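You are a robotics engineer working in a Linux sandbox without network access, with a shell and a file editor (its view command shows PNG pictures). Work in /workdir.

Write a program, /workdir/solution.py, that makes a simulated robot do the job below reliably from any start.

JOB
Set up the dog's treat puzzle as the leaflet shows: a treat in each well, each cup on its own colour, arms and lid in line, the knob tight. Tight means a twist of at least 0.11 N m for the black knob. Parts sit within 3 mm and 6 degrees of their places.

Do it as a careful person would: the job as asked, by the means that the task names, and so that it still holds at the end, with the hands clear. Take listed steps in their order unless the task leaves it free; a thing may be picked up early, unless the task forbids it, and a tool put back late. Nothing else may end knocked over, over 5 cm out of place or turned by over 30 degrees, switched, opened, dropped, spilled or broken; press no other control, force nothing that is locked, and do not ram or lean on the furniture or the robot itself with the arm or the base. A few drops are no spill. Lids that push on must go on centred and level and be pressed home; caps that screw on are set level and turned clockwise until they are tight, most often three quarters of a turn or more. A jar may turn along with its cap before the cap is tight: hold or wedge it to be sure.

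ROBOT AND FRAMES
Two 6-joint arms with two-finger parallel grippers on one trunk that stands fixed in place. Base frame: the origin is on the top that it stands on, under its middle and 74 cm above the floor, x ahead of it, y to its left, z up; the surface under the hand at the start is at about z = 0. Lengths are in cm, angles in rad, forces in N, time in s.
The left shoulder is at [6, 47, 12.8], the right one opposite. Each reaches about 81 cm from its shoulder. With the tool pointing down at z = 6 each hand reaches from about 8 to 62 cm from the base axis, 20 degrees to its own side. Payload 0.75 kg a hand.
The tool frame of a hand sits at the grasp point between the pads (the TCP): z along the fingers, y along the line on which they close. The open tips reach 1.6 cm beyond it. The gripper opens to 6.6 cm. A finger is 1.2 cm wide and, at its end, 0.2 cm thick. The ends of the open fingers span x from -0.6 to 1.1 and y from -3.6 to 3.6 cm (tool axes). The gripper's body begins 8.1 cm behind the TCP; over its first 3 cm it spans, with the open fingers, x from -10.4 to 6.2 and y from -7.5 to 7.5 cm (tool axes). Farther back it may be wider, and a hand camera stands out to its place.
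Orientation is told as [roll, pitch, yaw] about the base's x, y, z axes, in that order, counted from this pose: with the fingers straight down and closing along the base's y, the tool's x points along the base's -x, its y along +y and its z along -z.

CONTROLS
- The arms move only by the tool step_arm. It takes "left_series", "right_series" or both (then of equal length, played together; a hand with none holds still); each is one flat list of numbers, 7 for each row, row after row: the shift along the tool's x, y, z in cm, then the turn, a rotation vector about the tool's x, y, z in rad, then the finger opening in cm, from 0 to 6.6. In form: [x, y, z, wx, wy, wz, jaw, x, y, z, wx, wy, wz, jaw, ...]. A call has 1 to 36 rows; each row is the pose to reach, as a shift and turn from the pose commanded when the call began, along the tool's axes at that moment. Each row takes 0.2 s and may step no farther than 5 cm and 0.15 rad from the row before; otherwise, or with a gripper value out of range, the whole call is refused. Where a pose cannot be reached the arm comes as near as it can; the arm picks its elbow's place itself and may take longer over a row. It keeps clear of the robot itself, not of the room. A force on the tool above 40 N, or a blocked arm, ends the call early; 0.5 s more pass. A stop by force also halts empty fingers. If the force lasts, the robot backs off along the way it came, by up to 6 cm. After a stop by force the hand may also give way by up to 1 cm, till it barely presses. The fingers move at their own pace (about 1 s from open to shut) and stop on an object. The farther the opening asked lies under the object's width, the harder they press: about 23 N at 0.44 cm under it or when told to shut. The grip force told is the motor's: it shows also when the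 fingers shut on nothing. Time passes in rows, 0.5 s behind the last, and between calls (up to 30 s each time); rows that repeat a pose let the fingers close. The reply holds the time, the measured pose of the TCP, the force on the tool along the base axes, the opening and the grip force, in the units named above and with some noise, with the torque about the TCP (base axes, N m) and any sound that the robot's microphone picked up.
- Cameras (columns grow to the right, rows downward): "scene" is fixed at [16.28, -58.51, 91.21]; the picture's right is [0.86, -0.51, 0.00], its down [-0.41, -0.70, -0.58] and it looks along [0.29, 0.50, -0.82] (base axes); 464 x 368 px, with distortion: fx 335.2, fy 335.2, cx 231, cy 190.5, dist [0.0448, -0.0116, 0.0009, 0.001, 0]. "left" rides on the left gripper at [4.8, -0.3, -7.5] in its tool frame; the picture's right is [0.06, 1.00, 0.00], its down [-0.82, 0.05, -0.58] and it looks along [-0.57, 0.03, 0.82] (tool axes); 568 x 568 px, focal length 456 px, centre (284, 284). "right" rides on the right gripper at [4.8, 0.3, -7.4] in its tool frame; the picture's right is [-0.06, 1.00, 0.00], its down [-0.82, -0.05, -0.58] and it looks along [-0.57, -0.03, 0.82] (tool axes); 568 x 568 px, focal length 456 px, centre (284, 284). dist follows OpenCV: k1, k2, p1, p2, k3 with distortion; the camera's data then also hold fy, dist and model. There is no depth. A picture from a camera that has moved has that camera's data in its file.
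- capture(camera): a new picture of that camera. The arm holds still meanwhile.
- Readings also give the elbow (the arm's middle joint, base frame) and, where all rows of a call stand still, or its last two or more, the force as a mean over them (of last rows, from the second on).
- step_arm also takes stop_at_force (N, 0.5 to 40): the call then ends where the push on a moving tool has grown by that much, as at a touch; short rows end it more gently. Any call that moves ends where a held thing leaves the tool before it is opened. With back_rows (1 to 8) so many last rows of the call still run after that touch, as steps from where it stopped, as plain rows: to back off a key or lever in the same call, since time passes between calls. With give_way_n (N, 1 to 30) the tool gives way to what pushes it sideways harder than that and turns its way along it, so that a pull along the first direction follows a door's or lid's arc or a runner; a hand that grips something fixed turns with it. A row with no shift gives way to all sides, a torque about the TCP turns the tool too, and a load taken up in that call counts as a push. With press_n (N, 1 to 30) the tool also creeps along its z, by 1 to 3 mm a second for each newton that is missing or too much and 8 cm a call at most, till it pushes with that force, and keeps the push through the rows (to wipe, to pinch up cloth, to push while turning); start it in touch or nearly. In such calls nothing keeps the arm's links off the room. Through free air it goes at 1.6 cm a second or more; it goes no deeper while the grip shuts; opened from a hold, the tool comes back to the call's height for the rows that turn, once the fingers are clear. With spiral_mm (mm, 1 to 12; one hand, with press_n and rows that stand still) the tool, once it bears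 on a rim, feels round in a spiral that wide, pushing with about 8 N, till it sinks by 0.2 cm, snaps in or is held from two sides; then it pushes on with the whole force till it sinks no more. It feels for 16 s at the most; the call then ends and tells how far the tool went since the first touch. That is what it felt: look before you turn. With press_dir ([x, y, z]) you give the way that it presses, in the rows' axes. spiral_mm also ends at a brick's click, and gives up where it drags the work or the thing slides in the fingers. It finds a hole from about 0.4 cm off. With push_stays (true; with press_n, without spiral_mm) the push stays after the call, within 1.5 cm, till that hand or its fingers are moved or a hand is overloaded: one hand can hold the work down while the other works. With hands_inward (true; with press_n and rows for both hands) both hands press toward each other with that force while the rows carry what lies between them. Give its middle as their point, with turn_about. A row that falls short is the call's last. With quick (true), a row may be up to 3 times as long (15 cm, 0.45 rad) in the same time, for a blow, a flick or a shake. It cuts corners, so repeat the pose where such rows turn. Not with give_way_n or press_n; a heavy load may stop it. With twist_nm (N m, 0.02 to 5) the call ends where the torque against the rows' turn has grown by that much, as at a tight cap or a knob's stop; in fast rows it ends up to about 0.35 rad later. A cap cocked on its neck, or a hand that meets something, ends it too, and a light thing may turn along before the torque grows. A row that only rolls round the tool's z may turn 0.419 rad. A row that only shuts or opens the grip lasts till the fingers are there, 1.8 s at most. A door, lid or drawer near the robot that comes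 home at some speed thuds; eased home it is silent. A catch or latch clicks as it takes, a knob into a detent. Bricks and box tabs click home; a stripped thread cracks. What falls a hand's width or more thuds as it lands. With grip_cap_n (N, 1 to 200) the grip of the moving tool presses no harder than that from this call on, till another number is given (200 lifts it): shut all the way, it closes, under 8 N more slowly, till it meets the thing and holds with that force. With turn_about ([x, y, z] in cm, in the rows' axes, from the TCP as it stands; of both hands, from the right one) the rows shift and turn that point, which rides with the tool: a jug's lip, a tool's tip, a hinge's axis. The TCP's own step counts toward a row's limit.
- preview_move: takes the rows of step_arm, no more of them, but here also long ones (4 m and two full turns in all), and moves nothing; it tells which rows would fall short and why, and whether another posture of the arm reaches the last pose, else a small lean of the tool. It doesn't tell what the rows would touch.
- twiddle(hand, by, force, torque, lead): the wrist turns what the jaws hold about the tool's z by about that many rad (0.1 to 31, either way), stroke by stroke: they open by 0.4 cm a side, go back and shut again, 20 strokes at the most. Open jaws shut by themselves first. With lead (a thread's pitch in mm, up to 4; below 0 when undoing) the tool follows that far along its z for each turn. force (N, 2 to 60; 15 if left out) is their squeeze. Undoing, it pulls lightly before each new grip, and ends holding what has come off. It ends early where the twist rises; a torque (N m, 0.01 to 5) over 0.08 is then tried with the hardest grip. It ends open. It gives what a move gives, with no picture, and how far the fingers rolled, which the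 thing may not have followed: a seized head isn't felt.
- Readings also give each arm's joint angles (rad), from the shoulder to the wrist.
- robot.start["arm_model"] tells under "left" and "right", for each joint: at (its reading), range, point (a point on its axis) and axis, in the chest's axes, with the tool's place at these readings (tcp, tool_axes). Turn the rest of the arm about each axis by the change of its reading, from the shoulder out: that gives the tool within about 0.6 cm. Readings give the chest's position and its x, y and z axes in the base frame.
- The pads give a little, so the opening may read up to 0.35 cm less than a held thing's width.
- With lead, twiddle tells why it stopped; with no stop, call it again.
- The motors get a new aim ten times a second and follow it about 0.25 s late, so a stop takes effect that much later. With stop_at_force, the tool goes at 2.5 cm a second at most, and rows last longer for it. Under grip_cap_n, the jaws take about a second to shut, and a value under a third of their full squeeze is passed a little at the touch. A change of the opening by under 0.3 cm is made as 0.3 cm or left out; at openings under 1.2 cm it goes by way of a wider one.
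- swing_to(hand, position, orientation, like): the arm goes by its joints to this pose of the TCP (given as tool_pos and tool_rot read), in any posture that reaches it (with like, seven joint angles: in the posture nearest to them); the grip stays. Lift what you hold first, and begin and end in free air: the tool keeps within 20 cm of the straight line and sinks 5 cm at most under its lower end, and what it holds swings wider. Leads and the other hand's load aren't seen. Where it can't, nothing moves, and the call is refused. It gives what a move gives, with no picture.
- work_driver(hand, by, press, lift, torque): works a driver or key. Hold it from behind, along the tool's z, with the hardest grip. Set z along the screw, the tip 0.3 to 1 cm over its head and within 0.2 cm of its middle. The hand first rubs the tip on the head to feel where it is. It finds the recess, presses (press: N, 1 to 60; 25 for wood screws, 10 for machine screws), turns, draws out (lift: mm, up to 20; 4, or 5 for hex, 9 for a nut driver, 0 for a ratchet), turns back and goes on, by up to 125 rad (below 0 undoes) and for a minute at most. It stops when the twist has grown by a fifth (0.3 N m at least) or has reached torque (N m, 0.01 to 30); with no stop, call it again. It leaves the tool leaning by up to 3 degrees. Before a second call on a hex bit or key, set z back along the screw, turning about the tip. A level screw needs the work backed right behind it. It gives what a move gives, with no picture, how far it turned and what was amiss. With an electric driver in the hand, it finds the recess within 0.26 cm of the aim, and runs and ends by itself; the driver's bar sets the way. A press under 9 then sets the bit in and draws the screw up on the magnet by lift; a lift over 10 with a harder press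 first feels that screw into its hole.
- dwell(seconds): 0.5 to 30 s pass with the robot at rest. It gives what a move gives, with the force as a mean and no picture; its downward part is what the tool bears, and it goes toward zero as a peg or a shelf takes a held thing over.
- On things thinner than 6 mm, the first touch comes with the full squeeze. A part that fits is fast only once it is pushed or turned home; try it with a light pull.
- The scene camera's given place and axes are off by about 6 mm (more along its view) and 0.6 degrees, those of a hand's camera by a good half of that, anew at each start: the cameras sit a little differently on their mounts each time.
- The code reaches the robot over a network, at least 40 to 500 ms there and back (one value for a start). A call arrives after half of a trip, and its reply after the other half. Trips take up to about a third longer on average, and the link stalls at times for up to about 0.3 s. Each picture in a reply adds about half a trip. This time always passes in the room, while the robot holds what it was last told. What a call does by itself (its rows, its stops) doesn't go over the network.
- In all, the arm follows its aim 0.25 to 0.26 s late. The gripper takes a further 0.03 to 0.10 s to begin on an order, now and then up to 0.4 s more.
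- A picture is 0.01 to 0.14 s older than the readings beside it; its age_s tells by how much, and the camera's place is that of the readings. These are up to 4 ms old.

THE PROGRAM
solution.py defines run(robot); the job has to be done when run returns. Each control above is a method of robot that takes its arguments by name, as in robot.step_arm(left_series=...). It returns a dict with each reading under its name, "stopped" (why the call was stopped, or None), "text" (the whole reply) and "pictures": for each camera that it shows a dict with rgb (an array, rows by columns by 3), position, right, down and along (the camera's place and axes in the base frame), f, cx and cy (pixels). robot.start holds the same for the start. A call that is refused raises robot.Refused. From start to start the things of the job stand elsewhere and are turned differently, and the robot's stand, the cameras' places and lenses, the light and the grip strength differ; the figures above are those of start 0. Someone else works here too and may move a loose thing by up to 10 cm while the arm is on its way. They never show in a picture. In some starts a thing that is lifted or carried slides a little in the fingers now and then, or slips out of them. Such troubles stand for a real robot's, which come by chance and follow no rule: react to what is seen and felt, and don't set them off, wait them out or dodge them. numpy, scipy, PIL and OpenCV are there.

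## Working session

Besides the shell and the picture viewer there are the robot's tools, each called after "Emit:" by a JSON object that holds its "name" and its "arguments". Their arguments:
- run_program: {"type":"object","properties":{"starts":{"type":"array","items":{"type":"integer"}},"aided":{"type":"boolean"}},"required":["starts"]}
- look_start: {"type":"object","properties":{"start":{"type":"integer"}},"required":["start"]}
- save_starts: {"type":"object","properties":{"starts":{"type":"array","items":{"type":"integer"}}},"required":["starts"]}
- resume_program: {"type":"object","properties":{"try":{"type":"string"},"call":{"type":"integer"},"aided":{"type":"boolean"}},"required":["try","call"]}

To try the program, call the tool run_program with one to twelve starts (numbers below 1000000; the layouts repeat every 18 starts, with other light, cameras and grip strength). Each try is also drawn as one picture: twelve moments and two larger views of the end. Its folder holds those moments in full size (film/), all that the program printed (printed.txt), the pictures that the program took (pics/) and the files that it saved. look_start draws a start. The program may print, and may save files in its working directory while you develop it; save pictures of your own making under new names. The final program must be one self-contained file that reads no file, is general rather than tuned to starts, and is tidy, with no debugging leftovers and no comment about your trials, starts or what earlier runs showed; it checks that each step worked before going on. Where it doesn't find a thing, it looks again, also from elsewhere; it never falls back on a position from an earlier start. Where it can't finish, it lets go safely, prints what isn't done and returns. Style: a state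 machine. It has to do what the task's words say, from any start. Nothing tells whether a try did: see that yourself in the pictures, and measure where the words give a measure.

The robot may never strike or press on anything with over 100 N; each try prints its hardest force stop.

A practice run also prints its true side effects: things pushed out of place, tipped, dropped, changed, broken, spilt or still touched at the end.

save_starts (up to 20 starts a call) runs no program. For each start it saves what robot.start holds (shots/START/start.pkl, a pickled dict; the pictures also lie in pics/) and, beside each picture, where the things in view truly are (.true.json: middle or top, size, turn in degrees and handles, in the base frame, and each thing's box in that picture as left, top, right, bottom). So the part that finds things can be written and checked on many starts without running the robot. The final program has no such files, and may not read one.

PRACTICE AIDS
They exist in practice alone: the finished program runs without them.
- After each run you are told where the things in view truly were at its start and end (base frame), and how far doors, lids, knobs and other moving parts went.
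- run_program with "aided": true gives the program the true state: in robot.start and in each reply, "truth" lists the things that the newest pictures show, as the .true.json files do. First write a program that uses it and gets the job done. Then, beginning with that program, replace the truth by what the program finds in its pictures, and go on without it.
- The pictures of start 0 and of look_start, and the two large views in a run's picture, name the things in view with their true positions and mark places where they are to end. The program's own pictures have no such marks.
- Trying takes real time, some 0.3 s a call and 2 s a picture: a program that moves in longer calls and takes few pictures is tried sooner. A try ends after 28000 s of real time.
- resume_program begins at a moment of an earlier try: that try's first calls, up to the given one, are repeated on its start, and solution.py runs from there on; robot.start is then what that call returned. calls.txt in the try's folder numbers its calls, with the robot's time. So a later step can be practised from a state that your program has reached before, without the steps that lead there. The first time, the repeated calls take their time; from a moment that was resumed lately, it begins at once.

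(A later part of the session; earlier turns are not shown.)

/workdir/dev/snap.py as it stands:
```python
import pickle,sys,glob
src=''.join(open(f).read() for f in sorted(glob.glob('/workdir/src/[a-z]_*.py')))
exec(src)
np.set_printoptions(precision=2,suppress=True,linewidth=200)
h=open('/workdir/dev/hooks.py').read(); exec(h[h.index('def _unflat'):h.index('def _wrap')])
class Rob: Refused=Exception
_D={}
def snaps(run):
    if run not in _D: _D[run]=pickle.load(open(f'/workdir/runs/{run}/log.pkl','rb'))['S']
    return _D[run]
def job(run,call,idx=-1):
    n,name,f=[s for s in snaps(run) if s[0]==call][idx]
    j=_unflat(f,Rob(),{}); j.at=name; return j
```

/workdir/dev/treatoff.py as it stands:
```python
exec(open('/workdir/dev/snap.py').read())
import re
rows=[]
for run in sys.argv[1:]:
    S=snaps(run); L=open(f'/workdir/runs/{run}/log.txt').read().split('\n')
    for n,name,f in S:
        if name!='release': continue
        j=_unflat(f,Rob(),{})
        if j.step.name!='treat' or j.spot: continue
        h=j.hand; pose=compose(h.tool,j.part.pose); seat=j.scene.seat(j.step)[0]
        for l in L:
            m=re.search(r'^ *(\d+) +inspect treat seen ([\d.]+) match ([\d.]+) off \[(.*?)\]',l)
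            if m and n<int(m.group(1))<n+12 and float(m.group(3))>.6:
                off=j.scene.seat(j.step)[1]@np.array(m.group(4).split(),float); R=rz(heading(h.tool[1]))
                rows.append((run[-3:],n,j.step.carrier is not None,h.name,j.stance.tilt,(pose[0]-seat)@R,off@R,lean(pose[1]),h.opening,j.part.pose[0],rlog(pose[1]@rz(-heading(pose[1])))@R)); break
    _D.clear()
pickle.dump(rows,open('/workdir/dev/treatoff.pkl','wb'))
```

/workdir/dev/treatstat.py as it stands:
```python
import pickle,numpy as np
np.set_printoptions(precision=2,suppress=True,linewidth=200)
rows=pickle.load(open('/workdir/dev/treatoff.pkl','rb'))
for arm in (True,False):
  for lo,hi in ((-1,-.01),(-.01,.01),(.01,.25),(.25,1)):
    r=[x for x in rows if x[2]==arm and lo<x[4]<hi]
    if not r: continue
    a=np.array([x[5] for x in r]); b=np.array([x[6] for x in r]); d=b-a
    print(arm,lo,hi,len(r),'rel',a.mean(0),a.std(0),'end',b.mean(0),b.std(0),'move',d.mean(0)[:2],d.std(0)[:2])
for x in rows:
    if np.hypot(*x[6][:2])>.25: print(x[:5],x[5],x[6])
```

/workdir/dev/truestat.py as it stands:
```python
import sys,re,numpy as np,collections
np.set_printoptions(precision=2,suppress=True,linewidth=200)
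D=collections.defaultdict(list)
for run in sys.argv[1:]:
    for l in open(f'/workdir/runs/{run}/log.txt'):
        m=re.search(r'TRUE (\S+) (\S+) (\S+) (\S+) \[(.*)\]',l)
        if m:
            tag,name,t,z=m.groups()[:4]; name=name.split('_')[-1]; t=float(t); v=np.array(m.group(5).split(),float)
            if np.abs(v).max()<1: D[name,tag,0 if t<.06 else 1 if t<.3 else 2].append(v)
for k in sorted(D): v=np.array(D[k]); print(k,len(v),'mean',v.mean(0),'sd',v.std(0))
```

Emit:
{"name": "run_program", "arguments": {"starts": [150,151,152,153,154,155,156,157,158,159,160,161], "aided": true}}

```text
start 150: the program ran to its end; ended at 1224 s after 704 calls; force stops 0; side effects: none; picture: runs/040_start150/film.png
truly, at the start (base frame, cm): puzzle board middle [36.6, 3.8, 5.2], turned 80.0 degrees; red puzzle cup middle [30.5, -45.0, 1.9], turned 157.0 degrees; yellow puzzle cup middle [25.5, -19.9, 1.9], turned -167.0 degrees; blue puzzle cup middle [16.2, -36.5, 1.9], turned -93.0 degrees; white spacer middle [26.6, 43.4, 0.5], turned 173.0 degrees; teal puzzle arm middle [31.0, 29.1, 1.2], turned -37.0 degrees; round dog treat middle [43.0, -20.6, 1.2], turned -96.0 degrees; round dog treat middle [42.2, -25.8, 1.2], turned -96.0 degrees; round dog treat middle [41.8, -30.9, 1.2], turned -96.0 degrees; round dog treat middle [41.0, -36.4, 1.2], turned -96.0 degrees; round dog treat middle [48.6, -20.7, 1.2], turned -96.0 degrees; round dog treat middle [47.5, -26.4, 1.2], turned -96.0 degrees; round dog treat middle [47.5, -31.7, 1.2], turned -96.0 degrees; round dog treat middle [46.9, -37.3, 1.2], turned -96.0 degrees; black knob middle [42.9, 54.6, 1.4], turned 59.0 degrees; leaflet middle [66.4, 7.7, 13.3], turned -90.0 degrees
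truly, at the end (base frame, cm): puzzle board middle [36.6, 3.8, 5.2], turned 80.0 degrees; red puzzle cup middle [40.8, -8.6, 4.2], turned -129.0 degrees; yellow puzzle cup middle [44.6, 14.0, 4.2], turned -75.0 degrees; blue puzzle cup middle [32.4, 16.1, 4.2], turned 2.0 degrees; orange puzzle arm middle [36.6, 3.7, 4.4], turned -100.0 degrees; teal puzzle arm middle [36.5, 3.8, 6.7], turned -100.0 degrees; purple puzzle lid middle [36.6, 3.8, 8.4], turned -99.0 degrees; black knob middle [36.6, 3.8, 10.5], turned -22.0 degrees; steel treat tray middle [44.8, -28.7, 0.5], turned -96.0 degrees
[232] the left hand was stopped: stopped in row 7 (left hand): the held thing left the tool; the commanded pose is now the measured one
[562] the right hand was stopped: stopped in row 13 (right hand): the held thing left the tool; the commanded pose is now the measured one
[704] The puzzle is set up.
calls 704 robot time 1223.8 real 2134

start 151: the program ran to its end; ended at 1210 s after 762 calls; force stops 0; side effects: none; picture: runs/040_start151/film.png
truly, at the start (base frame, cm): puzzle board middle [35.2, -0.2, 5.2], turned -169.0 degrees; red puzzle cup middle [52.1, -53.0, 1.9], turned -4.0 degrees; yellow puzzle cup middle [36.5, -31.5, 1.9], turned -167.0 degrees; blue puzzle cup middle [26.3, -26.6, 1.9], turned 22.0 degrees; green puzzle cup middle [36.2, -49.7, 1.9], turned -74.0 degrees; white spacer middle [28.7, 44.1, 0.5], turned 177.0 degrees; orange puzzle arm middle [44.4, 26.4, 1.2], turned -92.0 degrees; teal puzzle arm middle [27.7, 30.6, 1.2], turned 3.0 degrees; purple puzzle lid middle [60.7, 32.1, 0.6], turned 88.0 degrees; round dog treat middle [45.5, -24.6, 1.2], turned -90.0 degrees; round dog treat middle [45.2,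 -29.8, 1.2], turned -90.0 degrees; round dog treat middle [45.2, -34.9, 1.2], turned -90.0 degrees; round dog treat middle [45.0, -40.5, 1.2], turned -90.0 degrees; round dog treat middle [51.0, -24.1, 1.2], turned -90.0 degrees; round dog treat middle [50.5, -29.9, 1.2], turned -90.0 degrees; round dog treat middle [51.0, -35.2, 1.2], turned -90.0 degrees
truly, at the end (base frame, cm): puzzle board middle [31.7, 6.2, 5.2], turned -173.0 degrees; red puzzle cup middle [42.4, 13.7, 4.2], turned 91.0 degrees; yellow puzzle cup middle [19.5, 10.9, 4.2], turned -162.0 degrees; blue puzzle cup middle [21.1, -1.3, 4.2], turned 48.0 degrees; green puzzle cup middle [43.8, 1.5, 4.2], turned 13.0 degrees; orange puzzle arm middle [31.7, 6.1, 4.4], turned 7.0 degrees; teal puzzle arm middle [31.7, 6.1, 6.7], turned 6.0 degrees; purple puzzle lid middle [31.8, 6.2, 8.4], turned -173.0 degrees; black knob middle [31.7, 6.2, 10.5], turned 142.0 degrees; steel treat tray middle [48.0, -32.5, 0.5], turned -90.0 degrees
[211] the left hand was stopped: stopped in row 7 (left hand): the held thing left the tool; the commanded pose is now the measured one
[535] the right hand was stopped: stopped in row 10 (right hand): the held thing left the tool; the commanded pose is now the measured one
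[762] The puzzle is set up.
calls 762 robot time 1209.5 real 2407

start 152: the program ran to its end; ended at 1099 s after 697 calls; force stops 0; side effects: none; picture: runs/040_start152/film.png
truly, at the start (base frame, cm): puzzle board middle [34.4, 6.3, 5.2], turned -18.0 degrees; red puzzle cup middle [36.2, -52.1, 1.9], turned -81.0 degrees; yellow puzzle cup middle [27.0, -29.0, 1.9], turned 96.0 degrees; blue puzzle cup middle [51.8, -43.5, 1.9], turned -162.0 degrees; green puzzle cup middle [25.2, -16.5, 1.9], turned 79.0 degrees; white spacer middle [49.6, 30.9, 0.5], turned 55.0 degrees; orange puzzle arm middle [38.3, 32.5, 1.2], turned -100.0 degrees; teal puzzle arm middle [21.2, 38.6, 1.2], turned 91.0 degrees; purple puzzle lid middle [61.9, 33.5, 0.6], turned 167.0 degrees; round dog treat middle [40.4, -17.8, 1.2], turned -89.0 degrees; round dog treat middle [40.3, -23.0, 1.2], turned -89.0 degrees; round dog treat middle [40.4, -28.2, 1.2], turned -89.0 degrees; round dog treat middle [40.4, -33.8, 1.2], turned -89.0 degrees; round dog treat middle [45.9, -17.2, 1.2], turned -89.0 degrees; round dog treat middle [45.6, -23.0, 1.2], turned -89.0 degrees; round dog treat middle [46.2, -28.2, 1.2], turned -89.0 degrees
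truly, at the end (base frame, cm): puzzle board middle [34.4, 6.3, 5.2], turned -18.0 degrees; red puzzle cup middle [21.5, 4.1, 4.2], turned -1.0 degrees; yellow puzzle cup middle [43.4, -3.2, 4.2], turned 134.0 degrees; blue puzzle cup middle [47.2, 8.7, 4.2], turned -22.0 degrees; green puzzle cup middle [25.4, 15.8, 4.2], turned 94.0 degrees; white spacer middle [34.4, 6.3, 2.8], turned 20.0 degrees; orange puzzle arm middle [34.4, 6.3, 4.4], turned -19.0 degrees; teal puzzle arm middle [34.3, 6.3, 6.7], turned 161.0 degrees; purple puzzle lid middle [34.3, 6.3, 8.4], turned 158.0 degrees; black knob middle [34.4, 6.3, 10.5], turned 95.0 degrees; steel treat tray middle [43.2, -25.7, 0.5], turned -89.0 degrees
[169] the left hand was stopped: stopped in row 4 (left hand): the held thing left the tool; the commanded pose is now the measured one
[586] the yellow cup doesn't sit on its colour
[697] The puzzle is set up.
calls 697 robot time 1098.5 real 1972

start 153: the program ran to its end; ended at 947 s after 619 calls; force stops 0; side effects: none; picture: runs/040_start153/film.png
truly, at the start (base frame, cm): puzzle board middle [29.7, -10.3, 5.2], turned 0.0 degrees; red puzzle cup middle [32.5, -59.4, 1.9], turned -30.0 degrees; yellow puzzle cup middle [19.3, -35.6, 1.9], turned 67.0 degrees; blue puzzle cup middle [28.1, -32.6, 1.9], turned -163.0 degrees; green puzzle cup middle [65.9, -26.1, 1.9], turned -101.0 degrees; white spacer middle [46.8, 13.6, 0.5], turned -96.0 degrees; orange puzzle arm middle [25.7, 26.3, 1.2], turned -73.0 degrees; teal puzzle arm middle [28.3, 9.0, 1.2], turned -7.0 degrees; purple puzzle lid middle [24.0, 40.0, 0.6], turned 173.0 degrees; round dog treat middle [42.1, -28.7, 1.2], turned -93.0 degrees; round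 dog treat middle [41.5, -33.9, 1.2], turned -93.0 degrees; round dog treat middle [41.2, -39.1, 1.2], turned -93.0 degrees; round dog treat middle [40.7, -44.7, 1.2], turned -93.0 degrees; round dog treat middle [47.6, -28.6, 1.2], turned -93.0 degrees; round dog treat middle [46.8, -34.3, 1.2], turned -93.0 degrees; round dog treat middle [47.0, -39.6, 1.2], turned -93.0 degrees
truly, at the end (base frame, cm): puzzle board middle [29.7, -10.3, 5.2], turned 0.0 degrees; red puzzle cup middle [18.2, -16.4, 4.2], turned 64.0 degrees; yellow puzzle cup middle [41.2, -16.6, 4.2], turned 22.0 degrees; blue puzzle cup middle [41.2, -4.2, 4.2], turned -145.0 degrees; green puzzle cup middle [18.3, -4.0, 4.2], turned 122.0 degrees; orange puzzle arm middle [29.7, -10.4, 4.4], turned -179.0 degrees; teal puzzle arm middle [29.7, -10.3, 6.7], turned -1.0 degrees; purple puzzle lid middle [29.8, -10.3, 8.4], turned 0.0 degrees; round dog treat middle [18.2, -4.0, 3.1], turned -27.0 degrees; round dog treat middle [41.3, -4.1, 3.1], turned -46.0 degrees; round dog treat middle [41.2, -16.7, 3.1], turned -106.0 degrees; round dog treat middle [18.1, -16.4, 3.1], turned -12.0 degrees; black knob middle [29.7, -10.3, 10.5], turned 140.0 degrees; steel treat tray middle [44.1, -36.8, 0.5], turned -93.0 degrees
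[569] the right hand was stopped: stopped in row 1 (right hand): the held thing left the tool; the commanded pose is now the measured one
[619] The puzzle is set up.
calls 619 robot time 947.1 real 1905

start 154: the program ran to its end; ended at 961 s after 630 calls; force stops 0; side effects: none; picture: runs/040_start154/film.png
truly, at the start (base frame, cm): puzzle board middle [32.5, 5.1, 5.2], turned -6.0 degrees; red puzzle cup middle [33.5, -49.9, 1.9], turned -144.0 degrees; yellow puzzle cup middle [22.7, -12.9, 1.9], turned -115.0 degrees; blue puzzle cup middle [53.4, -37.4, 1.9], turned 110.0 degrees; green puzzle cup middle [50.5, -18.2, 1.9], turned -16.0 degrees; white spacer middle [50.9, 31.5, 0.5], turned 67.0 degrees; orange puzzle arm middle [42.6, 23.9, 1.2], turned 9.0 degrees; teal puzzle arm middle [27.2, 37.0, 1.2], turned -89.0 degrees; purple puzzle lid middle [65.5, 32.1, 0.6], turned 118.0 degrees; round dog treat middle [36.4, -20.6, 1.2], turned -90.0 degrees; round dog treat middle [36.1, -25.9, 1.2], turned -90.0 degrees; round dog treat middle [36.1, -31.0, 1.2], turned -90.0 degrees; round dog treat middle [35.8, -36.6, 1.2], turned -90.0 degrees; round dog treat middle [41.9, -20.2, 1.2], turned -90.0 degrees; round dog treat middle [41.4, -26.0, 1.2], turned -90.0 degrees; round dog treat middle [41.8, -31.3, 1.2], turned -90.0 degrees
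truly, at the end (base frame, cm): puzzle board middle [32.5, 5.1, 5.2], turned -6.0 degrees; red puzzle cup middle [20.5, 0.2, 4.2], turned -64.0 degrees; yellow puzzle cup middle [43.4, -2.3, 4.2], turned -96.0 degrees; blue puzzle cup middle [44.6, 10.1, 4.2], turned -84.0 degrees; green puzzle cup middle [21.7, 12.5, 4.2], turned 72.0 degrees; orange puzzle arm middle [32.6, 5.0, 4.4], turned -6.0 degrees; teal puzzle arm middle [32.5, 5.1, 6.7], turned -6.0 degrees; purple puzzle lid middle [32.6, 5.0, 8.4], turned 174.0 degrees; black knob middle [32.5, 5.1, 10.5], turned -129.0 degrees; steel treat tray middle [38.9, -28.6, 0.5], turned -90.0 degrees
[630] The puzzle is set up.
calls 630 robot time 961.3 real 1841

start 155: the program ran to its end; ended at 1096 s after 735 calls; force stops 0; side effects: none; picture: runs/040_start155/film.png
truly, at the start (base frame, cm): puzzle board middle [35.6, 5.5, 5.2], turned 60.0 degrees; red puzzle cup middle [27.6, -40.5, 1.9], turned -61.0 degrees; yellow puzzle cup middle [49.1, -47.6, 1.9], turned -154.0 degrees; blue puzzle cup middle [22.1, -28.8, 1.9], turned -106.0 degrees; green puzzle cup middle [28.9, -17.5, 1.9], turned -8.0 degrees; white spacer middle [61.9, 35.9, 0.5], turned 151.0 degrees; orange puzzle arm middle [43.6, 36.2, 1.2], turned -72.0 degrees; teal puzzle arm middle [30.8, 33.4, 1.2], turned -122.0 degrees; purple puzzle lid middle [51.7, 49.4, 0.6], turned 169.0 degrees; round dog treat middle [38.0, -22.2, 1.2], turned -83.0 degrees; round dog treat middle [38.3, -27.4, 1.2], turned -83.0 degrees; round dog treat middle [39.0, -32.5, 1.2], turned -83.0 degrees; round dog treat middle [39.4, -38.1, 1.2], turned -83.0 degrees; round dog treat middle [43.4, -21.1, 1.2], turned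 -83.0 degrees; round dog treat middle [43.6, -26.8, 1.2], turned -83.0 degrees; round dog treat middle [44.7, -32.0, 1.2], turned -83.0 degrees
truly, at the end (base frame, cm): puzzle board middle [35.6, 5.5, 5.2], turned 60.0 degrees; red puzzle cup middle [35.3, -7.5, 4.2], turned -8.0 degrees; yellow puzzle cup middle [46.8, 12.4, 4.2], turned -6.0 degrees; blue puzzle cup middle [36.1, 18.6, 4.2], turned -45.0 degrees; green puzzle cup middle [24.5, -1.3, 4.2], turned -8.0 degrees; orange puzzle arm middle [35.6, 5.6, 4.4], turned -119.0 degrees; teal puzzle arm middle [35.6, 5.6, 6.7], turned 63.0 degrees; purple puzzle lid middle [35.6, 5.6, 8.4], turned 59.0 degrees; black knob middle [35.6, 5.5, 10.5], turned -142.0 degrees; steel treat tray middle [41.4, -29.7, 0.5], turned -83.0 degrees
[476] the right hand was stopped: stopped in row 15 (right hand): the held thing left the tool; the commanded pose is now the measured one
[735] The puzzle is set up.
calls 735 robot time 1095.6 real 2051

start 156: the program ran to its end; ended at 1083 s after 616 calls; force stops 0; side effects: none; picture: runs/040_start156/film.png
truly, at the start (base frame, cm): puzzle board middle [34.2, 5.2, 5.2], turned -168.0 degrees; yellow puzzle cup middle [63.7, -20.0, 1.9], turned 83.0 degrees; green puzzle cup middle [24.9, -39.7, 1.9], turned 69.0 degrees; white spacer middle [27.3, 56.1, 0.5], turned 22.0 degrees; orange puzzle arm middle [40.6, 34.3, 1.2], turned -66.0 degrees; teal puzzle arm middle [16.3, 27.9, 1.2], turned -143.0 degrees; purple puzzle lid middle [65.4, 40.1, 0.6], turned -170.0 degrees; round dog treat middle [40.0, -18.5, 1.2], turned -86.0 degrees; round dog treat middle [40.1, -23.7, 1.2], turned -86.0 degrees; round dog treat middle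 [40.4, -28.8, 1.2], turned -86.0 degrees; round dog treat middle [40.6, -34.4, 1.2], turned -86.0 degrees; round dog treat middle [45.5, -17.7, 1.2], turned -86.0 degrees; round dog treat middle [45.4, -23.5, 1.2], turned -86.0 degrees; round dog treat middle [46.2, -28.7, 1.2], turned -86.0 degrees; round dog treat middle [46.5, -34.4, 1.2], turned -86.0 degrees; black knob middle [32.6, 47.9, 1.4], turned 158.0 degrees
truly, at the end (base frame, cm): puzzle board middle [34.2, 5.2, 5.2], turned -168.0 degrees; red puzzle cup middle [44.1, 13.6, 4.2], turned 136.0 degrees; yellow puzzle cup middle [21.6, 8.9, 4.2], turned 87.0 degrees; blue puzzle cup middle [24.1, -3.2, 4.2], turned -166.0 degrees; green puzzle cup middle [46.8, 1.6, 4.2], turned -173.0 degrees; orange puzzle arm middle [34.1, 5.3, 4.4], turned 13.0 degrees; teal puzzle arm middle [34.2, 5.2, 6.7], turned 13.0 degrees; purple puzzle lid middle [34.2, 5.2, 8.4], turned -167.0 degrees; black knob middle [34.2, 5.2, 10.5], turned 106.0 degrees; steel treat tray middle [43.1, -26.2, 0.5], turned -86.0 degrees
[616] The puzzle is set up.
calls 616 robot time 1082.7 real 2103

start 157: the program ran to its end; ended at 1314 s after 766 calls; force stops 0; side effects: none; picture: runs/040_start157/film.png
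truly, at the start (base frame, cm): puzzle board middle [36.8, 1.0, 5.2], turned 69.0 degrees; red puzzle cup middle [21.2, -42.3, 1.9], turned 91.0 degrees; yellow puzzle cup middle [11.5, -30.8, 1.9], turned 113.0 degrees; blue puzzle cup middle [20.8, -32.2, 1.9], turned -178.0 degrees; green puzzle cup middle [29.0, -29.7, 1.9], turned -70.0 degrees; white spacer middle [40.6, 23.7, 0.5], turned -66.0 degrees; orange puzzle arm middle [13.8, 26.0, 1.2], turned 54.0 degrees; teal puzzle arm middle [37.8, 35.5, 1.2], turned 33.0 degrees; purple puzzle lid middle [26.3, 54.9, 0.6], turned -177.0 degrees; round dog treat middle [40.5, -24.6, 1.2], turned -90.0 degrees; round dog treat middle [40.2, -29.8, 1.2], turned -90.0 degrees; round dog treat middle [40.2, -34.9, 1.2], turned -90.0 degrees; round dog treat middle [40.0, -40.5, 1.2], turned -90.0 degrees; round dog treat middle [46.0, -24.1, 1.2], turned -90.0 degrees; round dog treat middle [45.5, -29.9, 1.2], turned -90.0 degrees; round dog treat middle [46.0, -35.2, 1.2], turned -90.0 degrees
truly, at the end (base frame, cm): puzzle board middle [36.7, 1.1, 5.2], turned 69.0 degrees; red puzzle cup middle [38.5, -11.8, 4.2], turned 152.0 degrees; yellow puzzle cup middle [46.6, 9.7, 4.2], turned 94.0 degrees; blue puzzle cup middle [35.0, 14.0, 4.2], turned -117.0 degrees; green puzzle cup middle [27.0, -7.5, 4.2], turned -44.0 degrees; orange puzzle arm middle [36.7, 1.0, 4.4], turned 69.0 degrees; teal puzzle arm middle [36.8, 1.1, 6.7], turned -112.0 degrees; purple puzzle lid middle [36.7, 1.1, 8.4], turned 68.0 degrees; black knob middle [36.7, 1.1, 10.5], turned -171.0 degrees; steel treat tray middle [43.0, -32.5, 0.5], turned -90.0 degrees; dog treat tin middle [65.0, -54.0, 6.5], turned -115.0 degrees
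[256] the lid isn't where it was
[576] the treat isn't where it was
[766] The puzzle is set up.
calls 766 robot time 1313.7 real 2982

start 158: the program ran to its end; ended at 1067 s after 708 calls; force stops 0; side effects: none; picture: runs/040_start158/film.png
truly, at the start (base frame, cm): puzzle board middle [27.9, 9.5, 5.2], turned 165.0 degrees; red puzzle cup middle [52.6, -41.2, 1.9], turned 12.0 degrees; yellow puzzle cup middle [22.1, -18.4, 1.9], turned 96.0 degrees; blue puzzle cup middle [53.2, -24.2, 1.9], turned 107.0 degrees; green puzzle cup middle [31.5, -45.1, 1.9], turned 129.0 degrees; white spacer middle [54.9, 46.1, 0.5], turned 85.0 degrees; orange puzzle arm middle [31.9, 35.2, 1.2], turned -108.0 degrees; teal puzzle arm middle [26.0, 59.7, 1.2], turned -91.0 degrees; purple puzzle lid middle [45.9, 38.9, 0.6], turned -90.0 degrees; round dog treat middle [38.2, -14.4, 1.2], turned -94.0 degrees; round dog treat middle [37.6, -19.6, 1.2], turned -94.0 degrees; round dog treat middle [37.3, -24.7, 1.2], turned -94.0 degrees; round dog treat middle [36.7, -30.3, 1.2], turned -94.0 degrees; round dog treat middle [43.8, -14.3, 1.2], turned -94.0 degrees; round dog treat middle [42.9, -20.1, 1.2], turned -94.0 degrees; round dog treat middle [43.0, -25.4, 1.2], turned -94.0 degrees
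truly, at the end (base frame, cm): puzzle board middle [27.9, 9.5, 5.2], turned 165.0 degrees; red puzzle cup middle [40.7, 12.6, 4.2], turned -111.0 degrees; yellow puzzle cup middle [18.5, 18.4, 4.2], turned 100.0 degrees; blue puzzle cup middle [15.2, 6.3, 4.2], turned 144.0 degrees; green puzzle cup middle [37.6, 0.7, 4.2], turned -164.0 degrees; orange puzzle arm middle [28.0, 9.5, 4.4], turned -15.0 degrees; teal puzzle arm middle [28.0, 9.5, 6.7], turned 165.0 degrees; purple puzzle lid middle [27.9, 9.5, 8.4], turned 166.0 degrees; black knob middle [27.9, 9.5, 10.5], turned -67.0 degrees; steel treat tray middle [40.2, -22.5, 0.5], turned -94.0 degrees
[492] the right hand was stopped: stopped in row 7 (right hand): the held thing left the tool; the commanded pose is now the measured one
[553] the red cup has moved
[558] the red cup isn't where it was
[708] The puzzle is set up.
calls 708 robot time 1067.1 real 2042

start 159: the program ran to its end; ended at 998 s after 605 calls; force stops 0; side effects: none; picture: runs/040_start159/film.png
truly, at the start (base frame, cm): puzzle board middle [28.1, -5.9, 5.2], turned 149.0 degrees; red puzzle cup middle [21.4, -29.0, 1.9], turned -42.0 degrees; yellow puzzle cup middle [51.0, -11.1, 1.9], turned 105.0 degrees; blue puzzle cup middle [23.7, -50.8, 1.9], turned 67.0 degrees; white spacer middle [43.6, 15.1, 0.5], turned -1.0 degrees; orange puzzle arm middle [45.9, 24.5, 1.2], turned 9.0 degrees; teal puzzle arm middle [24.8, 20.8, 1.2], turned -78.0 degrees; purple puzzle lid middle [42.0, 46.4, 0.6], turned 121.0 degrees; round dog treat middle [49.4, -33.3, 1.2], turned -103.0 degrees; round dog treat middle [47.9, -38.3, 1.2], turned -103.0 degrees; round dog treat middle [46.9, -43.3, 1.2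], turned -103.0 degrees; round dog treat middle [45.4, -48.7, 1.2], turned -103.0 degrees; round dog treat middle [54.9, -34.1, 1.2], turned -103.0 degrees; round dog treat middle [53.2, -39.6, 1.2], turned -103.0 degrees; round dog treat middle [52.4, -44.8, 1.2], turned -103.0 degrees; round dog treat middle [51.1, -50.4, 1.2], turned -103.0 degrees
truly, at the end (base frame, cm): puzzle board middle [28.1, -6.0, 5.2], turned 149.0 degrees; red puzzle cup middle [41.2, -6.6, 4.2], turned -58.0 degrees; yellow puzzle cup middle [21.4, 5.3, 4.2], turned 107.0 degrees; blue puzzle cup middle [15.1, -5.4, 4.2], turned 126.0 degrees; green puzzle cup middle [34.9, -17.2, 4.2], turned -30.0 degrees; orange puzzle arm middle [28.2, -6.0, 4.4], turned -31.0 degrees; teal puzzle arm middle [28.1, -6.0, 6.7], turned -32.0 degrees; purple puzzle lid middle [28.1, -6.0, 8.4], turned 147.0 degrees; black knob middle [28.1, -6.0, 10.5], turned -143.0 degrees; steel treat tray middle [50.1, -41.6, 0.5], turned -103.0 degrees
[90] the left hand was stopped: stopped in row 6 (left hand): the held thing left the tool; the commanded pose is now the measured one
[558] the right hand was stopped: stopped in row 5 (right hand): the held thing left the tool; the commanded pose is now the measured one
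[605] The puzzle is set up.
calls 605 robot time 998.0 real 1963

start 160: the program ran to its end; ended at 972 s after 607 calls; force stops 0; side effects: none; picture: runs/040_start160/film.png
truly, at the start (base frame, cm): puzzle board middle [28.2, 2.3, 5.2], turned -88.0 degrees; red puzzle cup middle [58.5, -27.8, 1.9], turned -1.0 degrees; yellow puzzle cup middle [46.2, -2.2, 1.9], turned 173.0 degrees; blue puzzle cup middle [38.1, -53.2, 1.9], turned -146.0 degrees; white spacer middle [27.1, 54.1, 0.5], turned -21.0 degrees; orange puzzle arm middle [37.8, 47.0, 1.2], turned 93.0 degrees; teal puzzle arm middle [16.5, 31.0, 1.2], turned 11.0 degrees; round dog treat middle [41.1, -23.6, 1.2], turned -112.0 degrees; round dog treat middle [38.8, -28.3, 1.2], turned -112.0 degrees; round dog treat middle [37.0, -33.0, 1.2], turned -112.0 degrees; round dog treat middle [34.6, -38.1, 1.2], turned -112.0 degrees; round dog treat middle [46.4, -25.2, 1.2], turned -112.0 degrees; round dog treat middle [43.8, -30.4, 1.2], turned -112.0 degrees; round dog treat middle [42.2, -35.4, 1.2], turned -112.0 degrees; round dog treat middle [40.0, -40.6, 1.2], turned -112.0 degrees; steel treat tray middle [40.4, -31.8, 0.5], turned -112.0 degrees
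truly, at the end (base frame, cm): puzzle board middle [28.1, 2.3, 5.2], turned -88.0 degrees; red puzzle cup middle [21.6, 13.6, 4.2], turned -35.0 degrees; yellow puzzle cup middle [22.3, -9.3, 4.2], turned 162.0 degrees; blue puzzle cup middle [34.8, -8.9, 4.2], turned -37.0 degrees; green puzzle cup middle [34.0, 13.9, 4.2], turned 60.0 degrees; orange puzzle arm middle [28.2, 2.3, 4.4], turned 92.0 degrees; teal puzzle arm middle [28.2, 2.3, 6.7], turned -88.0 degrees; purple puzzle lid middle [28.2, 2.3, 8.4], turned 92.0 degrees; black knob middle [28.1, 2.3, 10.5], turned 132.0 degrees; steel treat tray middle [40.4, -31.8, 0.5], turned -112.0 degrees
[607] The puzzle is set up.
calls 607 robot time 972.0 real 1869

start 161: the program ran to its end; ended at 871 s after 574 calls; force stops 0; side effects: none; picture: runs/040_start161/film.png
truly, at the start (base frame, cm): puzzle board middle [20.4, -2.2, 5.2], turned 76.0 degrees; red puzzle cup middle [19.5, -24.8, 1.9], turned 111.0 degrees; yellow puzzle cup middle [46.4, -9.4, 1.9], turned 25.0 degrees; blue puzzle cup middle [64.8, -27.7, 1.9], turned -171.0 degrees; green puzzle cup middle [28.5, -38.9, 1.9], turned -76.0 degrees; orange puzzle arm middle [41.5, 13.1, 1.2], turned -124.0 degrees; teal puzzle arm middle [35.0, 25.2, 1.2], turned -179.0 degrees; purple puzzle lid middle [53.6, 33.8, 0.6], turned -103.0 degrees; round dog treat middle [40.7, -26.6, 1.2], turned -86.0 degrees; round dog treat middle [40.8, -31.8, 1.2], turned -86.0 degrees; round dog treat middle [41.2, -36.9, 1.2], turned -86.0 degrees; round dog treat middle [41.4, -42.5, 1.2], turned -86.0 degrees; round dog treat middle [46.1, -25.7, 1.2], turned -86.0 degrees; round dog treat middle [46.1, -31.5, 1.2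], turned -86.0 degrees; round dog treat middle [47.0, -36.7, 1.2], turned -86.0 degrees; round dog treat middle [47.3, -42.4, 1.2], turned -86.0 degrees
truly, at the end (base frame, cm): puzzle board middle [20.4, -2.2, 5.2], turned 76.0 degrees; red puzzle cup middle [23.6, -14.8, 4.2], turned 129.0 degrees; yellow puzzle cup middle [29.1, 7.5, 4.2], turned 4.0 degrees; blue puzzle cup middle [17.0, 10.5, 4.2], turned -95.0 degrees; green puzzle cup middle [11.6, -12.0, 4.2], turned -31.0 degrees; orange puzzle arm middle [20.4, -2.2, 4.4], turned -104.0 degrees; teal puzzle arm middle [20.4, -2.2, 6.7], turned 76.0 degrees; purple puzzle lid middle [20.3, -2.2, 8.4], turned 76.0 degrees; black knob middle [20.4, -2.2, 10.5], turned -59.0 degrees; steel treat tray middle [43.8, -34.3, 0.5], turned -86.0 degrees
[179] the treat has moved
[574] The puzzle is set up.
calls 574 robot time 870.9 real 1763
```

```bash
cd /workdir && R=$(cd runs; ls -d 040_*) && python3 dev/truestat.py $R 2>&1 | tail -30; python3 dev/treatoff.py $R 2>&1 | tail -14 && python3 dev/treatstat.py 2>&1 | tail -30; ls dev
```

```text
('lid', 'loose1.0', 2) 1 mean [ 0.03 -0.01 -0.1 ] sd [0. 0. 0.]
('spacer', 'loadfar', 0) 8 mean [-0.06 -0.    0.08] sd [0.16 0.05 0.15]
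('spacer', 'loadfar', 1) 3 mean [ 0.04  0.02 -0.04] sd [0.04 0.08 0.02]
('spacer', 'loadfar', 2) 1 mean [0.02 0.05 0.04] sd [0. 0. 0.]
('spacer', 'loadnear', 0) 8 mean [ 0.01  0.01 -0.01] sd [0.04 0.04 0.02]
('spacer', 'loadnear', 1) 3 mean [0.02 0.   0.01] sd [0.05 0.07 0.04]
('spacer', 'loadnear', 2) 1 mean [ 0.01  0.08 -0.08] sd [0. 0. 0.]
('spacer', 'loose0.4', 0) 8 mean [ 0.01 -0.01 -0.08] sd [0.23 0.14 0.13]
('spacer', 'loose0.4', 1) 3 mean [-0.06 -0.02 -0.05] sd [0.11 0.13 0.14]
('spacer', 'loose0.4', 2) 1 mean [0.21 0.   0.07] sd [0. 0. 0.]
('spacer', 'loose1.0', 0) 8 mean [-0.01 -0.01 -0.11] sd [0.25 0.13 0.12]
('spacer', 'loose1.0', 1) 3 mean [-0.02 -0.01 -0.1 ] sd [0.13 0.11 0.12]
('spacer', 'loose1.0', 2) 1 mean [ 0.24 -0.02  0.04] sd [0. 0. 0.]
('spacer', 'placed', 0) 8 mean [ 0.04  0.01 -0.04] sd [0.03 0.05 0.04]
('spacer', 'placed', 1) 4 mean [ 0.08  0.02 -0.04] sd [0.03 0.04 0.03]
('treat', 'loadfar', 0) 36 mean [ 0.03  0.   -0.01] sd [0.06 0.06 0.06]
('treat', 'loadfar', 1) 30 mean [ 0.   -0.02  0.01] sd [0.05 0.07 0.07]
('treat', 'loadfar', 2) 23 mean [-0.03  0.    0.03] sd [0.09 0.05 0.08]
('treat', 'loadnear', 0) 36 mean [ 0.02  0.01 -0.02] sd [0.06 0.06 0.05]
('treat', 'loadnear', 1) 29 mean [ 0.01 -0.02 -0.  ] sd [0.05 0.07 0.06]
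('treat', 'loadnear', 2) 24 mean [-0.02 -0.    0.04] sd [0.08 0.05 0.08]
('treat', 'loose0.4', 0) 47 mean [ 0.11  0.03 -0.08] sd [0.19 0.12 0.07]
('treat', 'loose0.4', 1) 32 mean [ 0.09  0.03 -0.08] sd [0.15 0.1  0.1 ]
('treat', 'loose0.4', 2) 23 mean [ 0.09  0.04 -0.1 ] sd [0.19 0.16 0.1 ]
('treat', 'loose1.0', 0) 48 mean [ 0.09  0.04 -0.05] sd [0.18 0.12 0.04]
('treat', 'loose1.0', 1) 32 mean [ 0.04  0.03 -0.04] sd [0.17 0.1  0.08]
('treat', 'loose1.0', 2) 23 mean [ 0.02  0.04 -0.07] sd [0.21 0.15 0.08]
('treat', 'placed', 0) 36 mean [ 0.03  0.01 -0.01] sd [0.07 0.06 0.04]
('treat', 'placed', 1) 30 mean [ 0.04 -0.03 -0.03] sd [0.07 0.07 0.04]
('treat', 'placed', 2) 23 mean [ 0.04 -0.02 -0.01] sd [0.08 0.06 0.05]
True -0.01 0.01 16 rel [ 0.02 -0.    1.37] [0.06 0.05 0.11] end [ 0.05 -0.02 -0.02] [0.08 0.06 0.03] move [ 0.03 -0.02] [0.07 0.05]
True 0.01 0.25 12 rel [-0.    0.01  1.33] [0.04 0.04 0.12] end [-0.    0.03 -0.03] [0.06 0.05 0.02] move [-0.    0.01] [0.03 0.04]
True 0.25 1 20 rel [-0.03  0.    1.47] [0.05 0.06 0.16] end [-0.03  0.04 -0.01] [0.07 0.07 0.03] move [-0.    0.04] [0.05 0.05]
False -0.01 0.01 21 rel [ 0.02 -0.01  0.34] [0.05 0.05 0.14] end [-0.02 -0.01  0.03] [0.08 0.06 0.03] move [-0.04  0.01] [0.05 0.05]
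False 0.01 0.25 19 rel [ 0.03 -0.    0.35] [0.04 0.05 0.1 ] end [-0.01  0.01  0.06] [0.06 0.06 0.02] move [-0.04  0.01] [0.03 0.04]
False 0.25 1 8 rel [0.   0.02 0.27] [0.06 0.07 0.15] end [-0.09  0.03  0.07] [0.09 0.08 0.04] move [-0.09  0.01] [0.05 0.05]
an2.py
an3.py
at.py
bar.py
base0.py
base1.py
boards.py
build.py
cal1.pkl
cal1.py
cal2.pkl
cal2.py
cal3.py
chamf.py
chaos.py
e1.py
ed.py
exp1.py
exp2.py
exp3.py
exp4.py
fing.py
glare.py
hooks.py
hs.py
knob.py
knobins.py
lay.py
lay3.py
lg.sh
loadbias.py
loadbias2.py
loads.pkl
loads.py
m_left0.png
m_left1.png
m_right0.png
m_right1.png
m_scene0.png
m_scene1.png
mont.py
mot0.py
mount.py
mount2.py
mount3.py
mount4.py
ob.py
off.py
pl.py
plan.py
postoff.py
px.py
rd2.py
refit_dims.py
relx.py
slips.py
snap.py
snapdiff.py
step.py
step2.py
step3.py
stock.py
stray.py
sum.sh
sunk.py
sz.py
t1.py
th.py
tl.py
tl2.py
treatoff.pkl
treatoff.py
treatstat.py
truestat.py
unused.py
v.png
v1.png
v2.png
vw.py
walls.py
```

```bash
cd /workdir && ls runs/040_start152; tail -20 runs/040_start152/printed.txt | cut -c1-600; cat dev/treatoff.py dev/treatstat.py dev/sum.sh
```

```text
calls.txt
film
film.png
log.pkl
log.txt
pics
printed.txt
solution.py
[169] the left hand was stopped: stopped in row 4 (left hand): the held thing left the tool; the commanded pose is now the measured one
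[586] the yellow cup doesn't sit on its colour
[697] The puzzle is set up.
calls 697 robot time 1098.5 real 1972
exec(open('/workdir/dev/snap.py').read())
import re
rows=[]
for run in sys.argv[1:]:
    S=snaps(run); L=open(f'/workdir/runs/{run}/log.txt').read().split('\n')
    for n,name,f in S:
        if name!='release': continue
        j=_unflat(f,Rob(),{})
        if j.step.name!='treat' or j.spot: continue
        h=j.hand; pose=compose(h.tool,j.part.pose); seat=j.scene.seat(j.step)[0]
        for l in L:
            m=re.search(r'^ *(\d+) +inspect treat seen ([\d.]+) match ([\d.]+) off \[(.*?)\]',l)
            if m and n<int(m.group(1))<n+12 and float(m.group(3))>.6:
                off=j.scene.seat(j.step)[1]@np.array(m.group(4).split(),float); R=rz(heading(h.tool[1]))
                rows.append((run[-3:],n,j.step.carrier is not None,h.name,j.stance.tilt,(pose[0]-seat)@R,off@R,lean(pose[1]),h.opening,j.part.pose[0],rlog(pose[1]@rz(-heading(pose[1])))@R)); break
    _D.clear()
pickle.dump(rows,open('/workdir/dev/treatoff.pkl','wb'))
import pickle,numpy as np
np.set_printoptions(precision=2,suppress=True,linewidth=200)
rows=pickle.load(open('/workdir/dev/treatoff.pkl','rb'))
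for arm in (True,False):
  for lo,hi in ((-1,-.01),(-.01,.01),(.01,.25),(.25,1)):
    r=[x for x in rows if x[2]==arm and lo<x[4]<hi]
    if not r: continue
    a=np.array([x[5] for x in r]); b=np.array([x[6] for x in r]); d=b-a
    print(arm,lo,hi,len(r),'rel',a.mean(0),a.std(0),'end',b.mean(0),b.std(0),'move',d.mean(0)[:2],d.std(0)[:2])
for x in rows:
    if np.hypot(*x[6][:2])>.25: print(x[:5],x[5],x[6])
#!/bin/bash
# sum.sh RUN [from to]: drops, sightings and setbacks
awk -v a=${2:-0} -v b=${3:-99999} '$1>=a && $1<=b' /workdir/runs/$1/log.txt | grep "DROP [a-z]* .*row\|PRINT\|adopt\|STAND_UP\|SET_ASIDE\|SQUARE\|TEXT\|Traceback\|Error" | grep -v "PRINT DROP\|heard: thud$" | cut -c1-${4:-170}
```

```bash
cd /workdir && for s in 152 157 158 161 151; do echo == $s; sh dev/sum.sh 040_start$s 0 9999 150; done
```

```text
== 152
 169    TEXT step_arm stopped in row 4 (left hand): the held thing left the tool; the commanded pose is now the measured one
 169 PRINT the left hand was stopped: stopped in row 4 (left hand): the held thing left the tool; the commanded pose is now the measured one
 174   adopt [('teal arm', [22.4, 38.1, 0.1], 'yaw 103 lean 0')]
 280   adopt [('knob/0', [58.5, 46.0, 0.3], 'yaw 143 lean 0')]
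 292 STAND_UP  
 302   adopt [('knob/0', [59.7, 56.1, 0.2], 'yaw 103 lean 0')]
 304   adopt [('knob/0', [59.7, 56.6, 0.3], 'yaw 101 lean 0')]
 317 STAND_UP  
 327   adopt [('knob', [59.0, 56.9, 0.3], 'yaw 14 lean 0')]
 586 PRINT the yellow cup doesn't sit on its colour
 697 PRINT The puzzle is set up.
== 157
 256 PRINT the lid isn't where it was
 260   adopt [('lid', [29.0, 49.2, 0.3], 'yaw 3 lean 0')]
 464 SQUARE orange arm on the post 
 576 PRINT the treat isn't where it was
 580   adopt [('treat', [46.1, -24.3, 0.2], 'yaw 26 lean 0')]
 766 PRINT The puzzle is set up.
== 158
 492    TEXT step_arm stopped in row 7 (right hand): the held thing left the tool; the commanded pose is now the measured one
 492 PRINT the right hand was stopped: stopped in row 7 (right hand): the held thing left the tool; the commanded pose is now the measured one
 503   adopt [('red cup/0', [39.7, -43.2, 0.1], 'yaw 9 lean 0')]
 505   adopt [('red cup/0', [39.8, -43.2, 0.1], 'yaw 9 lean 0')]
 516 STAND_UP  
 525   adopt [('red cup', [43.8, -47.1, 0.1], 'yaw 174 lean 0')]
 553 PRINT the red cup has moved
 558 PRINT the red cup isn't where it was
 565   adopt [('red cup', [9.6, -7.3, 0.1], 'yaw 168 lean 0')]
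 592 SQUARE orange arm on the post 
 606 SQUARE orange arm on the post 
 708 PRINT The puzzle is set up.
== 161
 179 PRINT the treat has moved
 184   adopt [('treat', [47.6, -36.2, 0.3], 'yaw 152 lean 0'), ('treat', [46.7, -31.0, 0.3], 'yaw 170 lean 0'), ('treat', [42.2, -39.8, 0.3], 'yaw 95 
 274    TEXT step_arm the left tool went since the first touch: [-0.09, 0.34, -0.31] / stopped in row 3 (left hand): it sank and bears again, or is he
 414   adopt [('treat', [48.0, -41.8, 0.2], 'yaw 1 lean 0')]
 442   adopt [('treat', [46.7, -25.1, 0.2], 'yaw 24 lean 0')]
 574 PRINT The puzzle is set up.
== 151
 211    TEXT step_arm stopped in row 7 (left hand): the held thing left the tool; the commanded pose is now the measured one
 211 PRINT the left hand was stopped: stopped in row 7 (left hand): the held thing left the tool; the commanded pose is now the measured one
 216   adopt [('teal arm', [31.2, 22.5, -0.0], 'yaw 8 lean 0')]
 337    TEXT step_arm the left tool went since the first touch: [-0.23, 0.34, -0.31] / stopped in row 3 (left hand): it sank and bears again, or is he
 341 SQUARE orange arm on the post 
 353 SQUARE orange arm on the post 
 449 SQUARE orange arm on the post 
 459 SQUARE orange arm on the post 
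 535    TEXT step_arm heard: thud / stopped in row 10 (right hand): the held thing left the tool; the commanded pose is now the measured one
 535 PRINT the right hand was stopped: stopped in row 10 (right hand): the held thing left the tool; the commanded pose is now the measured one
 540   adopt [('treat', [25.8, -1.3, 2.3], 'yaw 113 lean 0')]
 573   adopt [('treat', [51.3, -24.3, 0.2], 'yaw 23 lean 0'), ('treat', [50.8, -30.1, 0.2], 'yaw 22 lean 0')]
 762 PRINT The puzzle is set up.
```

```bash
cd /workdir && awk '$1>=570 && $1<=615' runs/040_start152/log.txt | cut -c1-190
```

```text
 570     nudge z 4.42 miss [-0.09  0.02  0.03] ang 0.5 
 570   settle n=1 [-0.09  0.02  0.03] bias [-1. -9. -5. -2.  4.  6.]
 571     nudge z 2.52 miss [-0.04 -0.19 -0.1 ] ang 0.4 
 572     nudge z 1.92 miss [-0.09  0.06  0.06] ang 0.2 
 572   settle n=1 [-0.09  0.06  0.06] bias [ -1. -11.  -3.  -5.   4.   6.]
 573   jaw (10.0,) 4.61 calls 1 tips 1.66
 575   load seen 0.73 match 1.00 d [-0.04  0.02 -0.02] [-0. -0.  0.] at [0.86 0.02 3.26] open 4.61
 575 CARRY  
 578   load seen 0.73 match 0.86 d [-0.    0.01  0.01] [-0. -0.  0.] at [0.86 0.03 3.27] open 4.61
 578   board right OK seen 0.09 match 1.00 tw [-0.03  0.02  0.14] [ 0.  -0.  -0.1] slack 0.059 [35.03  6.47] -18.0
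 578   inspect lid seen 0.03 match 1.00 off [-0.02 -0.    0.01] yaw -2.9 +-0.4
 578   inspect teal arm seen 0.08 match 1.00 off [-0.01  0.03  0.02] yaw -1.3 +-0.2
 578   inspect orange arm seen 0.12 match 1.00 off [-0.02  0.05  0.04] yaw -1.2 +-0.2
 578   TRUE loadfar yellow_cup 0.26 10.29 [ 0.03 -0.03 -0.09]
 578 LOWER  right yaw 1.38 tilt 0.24 along 0.0 cost 0.13 spot None
 579     nudge z 5.20 miss [-0.16  0.1  -0.45] ang 1.2 
 580   load seen 0.73 match 0.98 d [ 0.01 -0.   -0.02] [-0. -0.  0.] at [0.87 0.03 3.25] open 4.61
 580   board right OK seen 0.24 match 1.00 tw [ 0.03 -0.03  0.12] [ 0.1 -0.  -0.1] slack 0.012 [35.05  6.45] -18.1
 580   inspect lid seen 0.12 match 1.00 off [-0.04  0.02  0.05] yaw -2.8 +-0.3
 580   inspect teal arm seen 0.06 match 0.93 off [0.01 0.01 0.01] yaw -0.5 +-0.9
 580   inspect orange arm seen 0.01 match 1.00 off [ 0.02  0.01 -0.  ] yaw 1.6 +-3.2
 580   TRUE loadnear yellow_cup 0.24 5.66 [ 0.03  0.03 -0.06]
 581     nudge z 4.35 miss [ 0.07 -0.01  0.03] ang 0.5 
 581   settle n=1 [ 0.07 -0.01  0.03] bias [-6.  4.  0.  1. -2.  5.]
 581 INSERT  
 582     nudge z 3.10 miss [ 0.03 -0.04  0.07] ang 0.5 T
 583     nudge z 2.20 miss [ 0.01 -0.13 -0.21] ang 0.5 T
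 583 RELEASE  
 584   jaw (5.8999999999999995,) 5.89 calls 1 tips 3.73
 585 CHECK  
 586   board right OK seen 0.31 match 1.00 tw [-0.    0.1   0.16] [-0.1 -0.1  0. ] slack 0.015 [35.06  6.5 ] -18.0
 586   inspect lid seen 0.16 match 1.00 off [-0.06  0.01  0.04] yaw -3.2 +-0.2
 586   inspect teal arm seen 0.10 match 0.96 off [0.01 0.03 0.02] yaw -1.0 +-0.3
 586   inspect orange arm seen 0.19 match 1.00 off [0.02 0.07 0.04] yaw -1.1 +-0.2
 586   inspect yellow cup seen 0.38 match 1.00 off [-0.14  0.21 -0.1 ] yaw -82.9 +-6.0
 586   TRUE placed yellow_cup 0.23 2.20 [-0.1   0.03  0.1 ]
 586 PRINT the yellow cup doesn't sit on its colour
 586 RECOVER  
 588 NEXT_STEP  
 588 LOCATE yellow cup on its colour 
 588 PLAN  
 588 APPROACH  right yaw 1.39 tilt 0.24 along 0.0 cost 0.23 spot None
 591   refit yellow cup seen 0.43 match 1.00 tw [-0.03 -0.03 -0.03] [ 0. -0. -0.]
 591   TRUE loose1.0 yellow_cup 0.24 2.27 [-0.06  0.    0.03]
 591 GRASP  
 592     nudge z 7.37 miss [-0.23 -0.3  -0.65] ang 1.3 
 593   refit yellow cup seen 0.43 match 1.00 tw [ 0.05 -0.06 -0.02] [ 0. -0. -0.]
 593   TRUE loose0.4 yellow_cup 0.26 2.26 [-0.01  0.06  0.04]
 594     nudge z 6.65 miss [0.14 0.03 0.22] ang 0.4 
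 594   settle n=1 [0.14 0.03 0.22] bias [-7. -1. 13.  2. -7.  1.]
 595     nudge z 4.75 miss [0.09 0.12 0.12] ang 0.3 
 596     nudge z 4.15 miss [-0.1  -0.05 -0.14] ang 0.6 
 596   settle n=1 [-0.1  -0.05 -0.14] bias [-7.  1.  9.  2. -4.  1.]
 597   jaw (10.0,) 4.61 calls 1 tips 3.91
 599   load seen 0.72 match 0.98 d [ 0.06  0.02 -0.13] [ 0. -0. -0.] at [0.91 0.02 3.17] open 4.61
 599 CARRY  
 602   load seen 0.72 match 1.00 d [ 0.01  0.   -0.01] [-0. -0. -0.] at [0.92 0.02 3.16] open 4.61
 602   board right OK seen 0.14 match 1.00 tw [-0.04 -0.02  0.1 ] [ 0.1 -0.  -0. ] slack 0.033 [35.04  6.5 ] -18.0
 602   inspect lid seen 0.12 match 0.95 off [-0.06  0.    0.03] yaw -3.4 +-0.3
 602   inspect teal arm seen 0.00 match 1.00 off [ 0.  0. -0.] yaw -0.9 +-2.8
 602   inspect orange arm seen 0.10 match 1.00 off [0.   0.06 0.04] yaw -1.9 +-0.2
 602   TRUE loadfar yellow_cup 0.22 8.26 [-0.03  0.01 -0.06]
 602 LOWER  right yaw 1.38 tilt 0.24 along 0.0 cost 0.13 spot None
 603     nudge z 5.20 miss [-0.08  0.06 -0.04] ang 0.2 
 604   load seen 0.72 match 1.00 d [ 0.   -0.   -0.01] [ 0. -0. -0.] at [0.92 0.02 3.15] open 4.61
 604   board right OK seen 0.25 match 1.00 tw [ 0.04 -0.05  0.13] [-0.  -0.1 -0. ] slack 0.011 [35.08  6.47] -18.0
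 604   inspect lid seen 0.12 match 1.00 off [-0.04  0.01  0.05] yaw -2.8 +-0.3
 604   inspect teal arm seen 0.06 match 0.87 off [0.02 0.02 0.02] yaw -0.7 +-0.9
 604   inspect orange arm seen 0.02 match 1.00 off [ 0.02  0.01 -0.  ] yaw 2.0 +-2.7
 604   TRUE loadnear yellow_cup 0.23 5.24 [-0.03  0.06 -0.14]
 605     nudge z 4.35 miss [-0.01 -0.02 -0.  ] ang 0.1 
 605   settle n=1 [-0.01 -0.02 -0.  ] bias [-8.  0.  6. -0. -6.  2.]
 605 INSERT  
 606     nudge z 3.10 miss [-0.09 -0.02  0.1 ] ang 0.3 T
 607     nudge z 2.20 miss [-0.08  0.02 -0.21] ang 0.1 T
 607 RELEASE  
 608   jaw (5.8999999999999995,) 5.89 calls 1 tips 3.71
 609 CHECK  
 610   board right OK seen 0.30 match 1.00 tw [-0.03  0.08  0.15] [-0.2 -0.   0.1] slack 0.015 [35.06  6.5 ] -17.9
 610   inspect lid seen 0.16 match 1.00 off [-0.08  0.01  0.04] yaw -3.3 +-0.2
 610   inspect teal arm seen 0.11 match 0.93 off [-0.01  0.01  0.01] yaw -1.0 +-0.3
 610   inspect orange arm seen 0.19 match 1.00 off [0.01 0.05 0.03] yaw -1.1 +-0.2
 610   inspect yellow cup seen 0.38 match 1.00 off [-0.   0.1 -0.1] yaw -82.8 +-5.9
 610   TRUE placed yellow_cup 0.24 2.20 [-0.15  0.02  0.1 ]
 610 NEXT_STEP  
 610 LOCATE blue cup on its colour 
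 610 PLAN  
 610 APPROACH  right yaw 0.08 tilt 0.00 along 0.0 cost 0.00 spot [16. -5.  0.]
 613   refit blue cup seen 1.00 match 1.00 tw [-0.2  -0.12  0.16] [ 0. -0. -0.]
 613   TRUE loose1.0 blue_cup 0.01 0.14 [-0.19 -0.03 -0.14]
 613 GRASP  
 614     nudge z 5.14 miss [ 0.13 -0.12  0.59] ang 0.9 
 615   refit blue cup seen 1.00 match 1.00 tw [-0.02 -0.04  0.13] [ 0. -0.  0.]
 615   TRUE loose0.4 blue_cup 0.02 0.27 [-0.17  0.01 -0.27]
 615   settle n=0 [ 0.11 -0.16  0.02] bias [-3. -7.  3. -6. -1.  3.]
```

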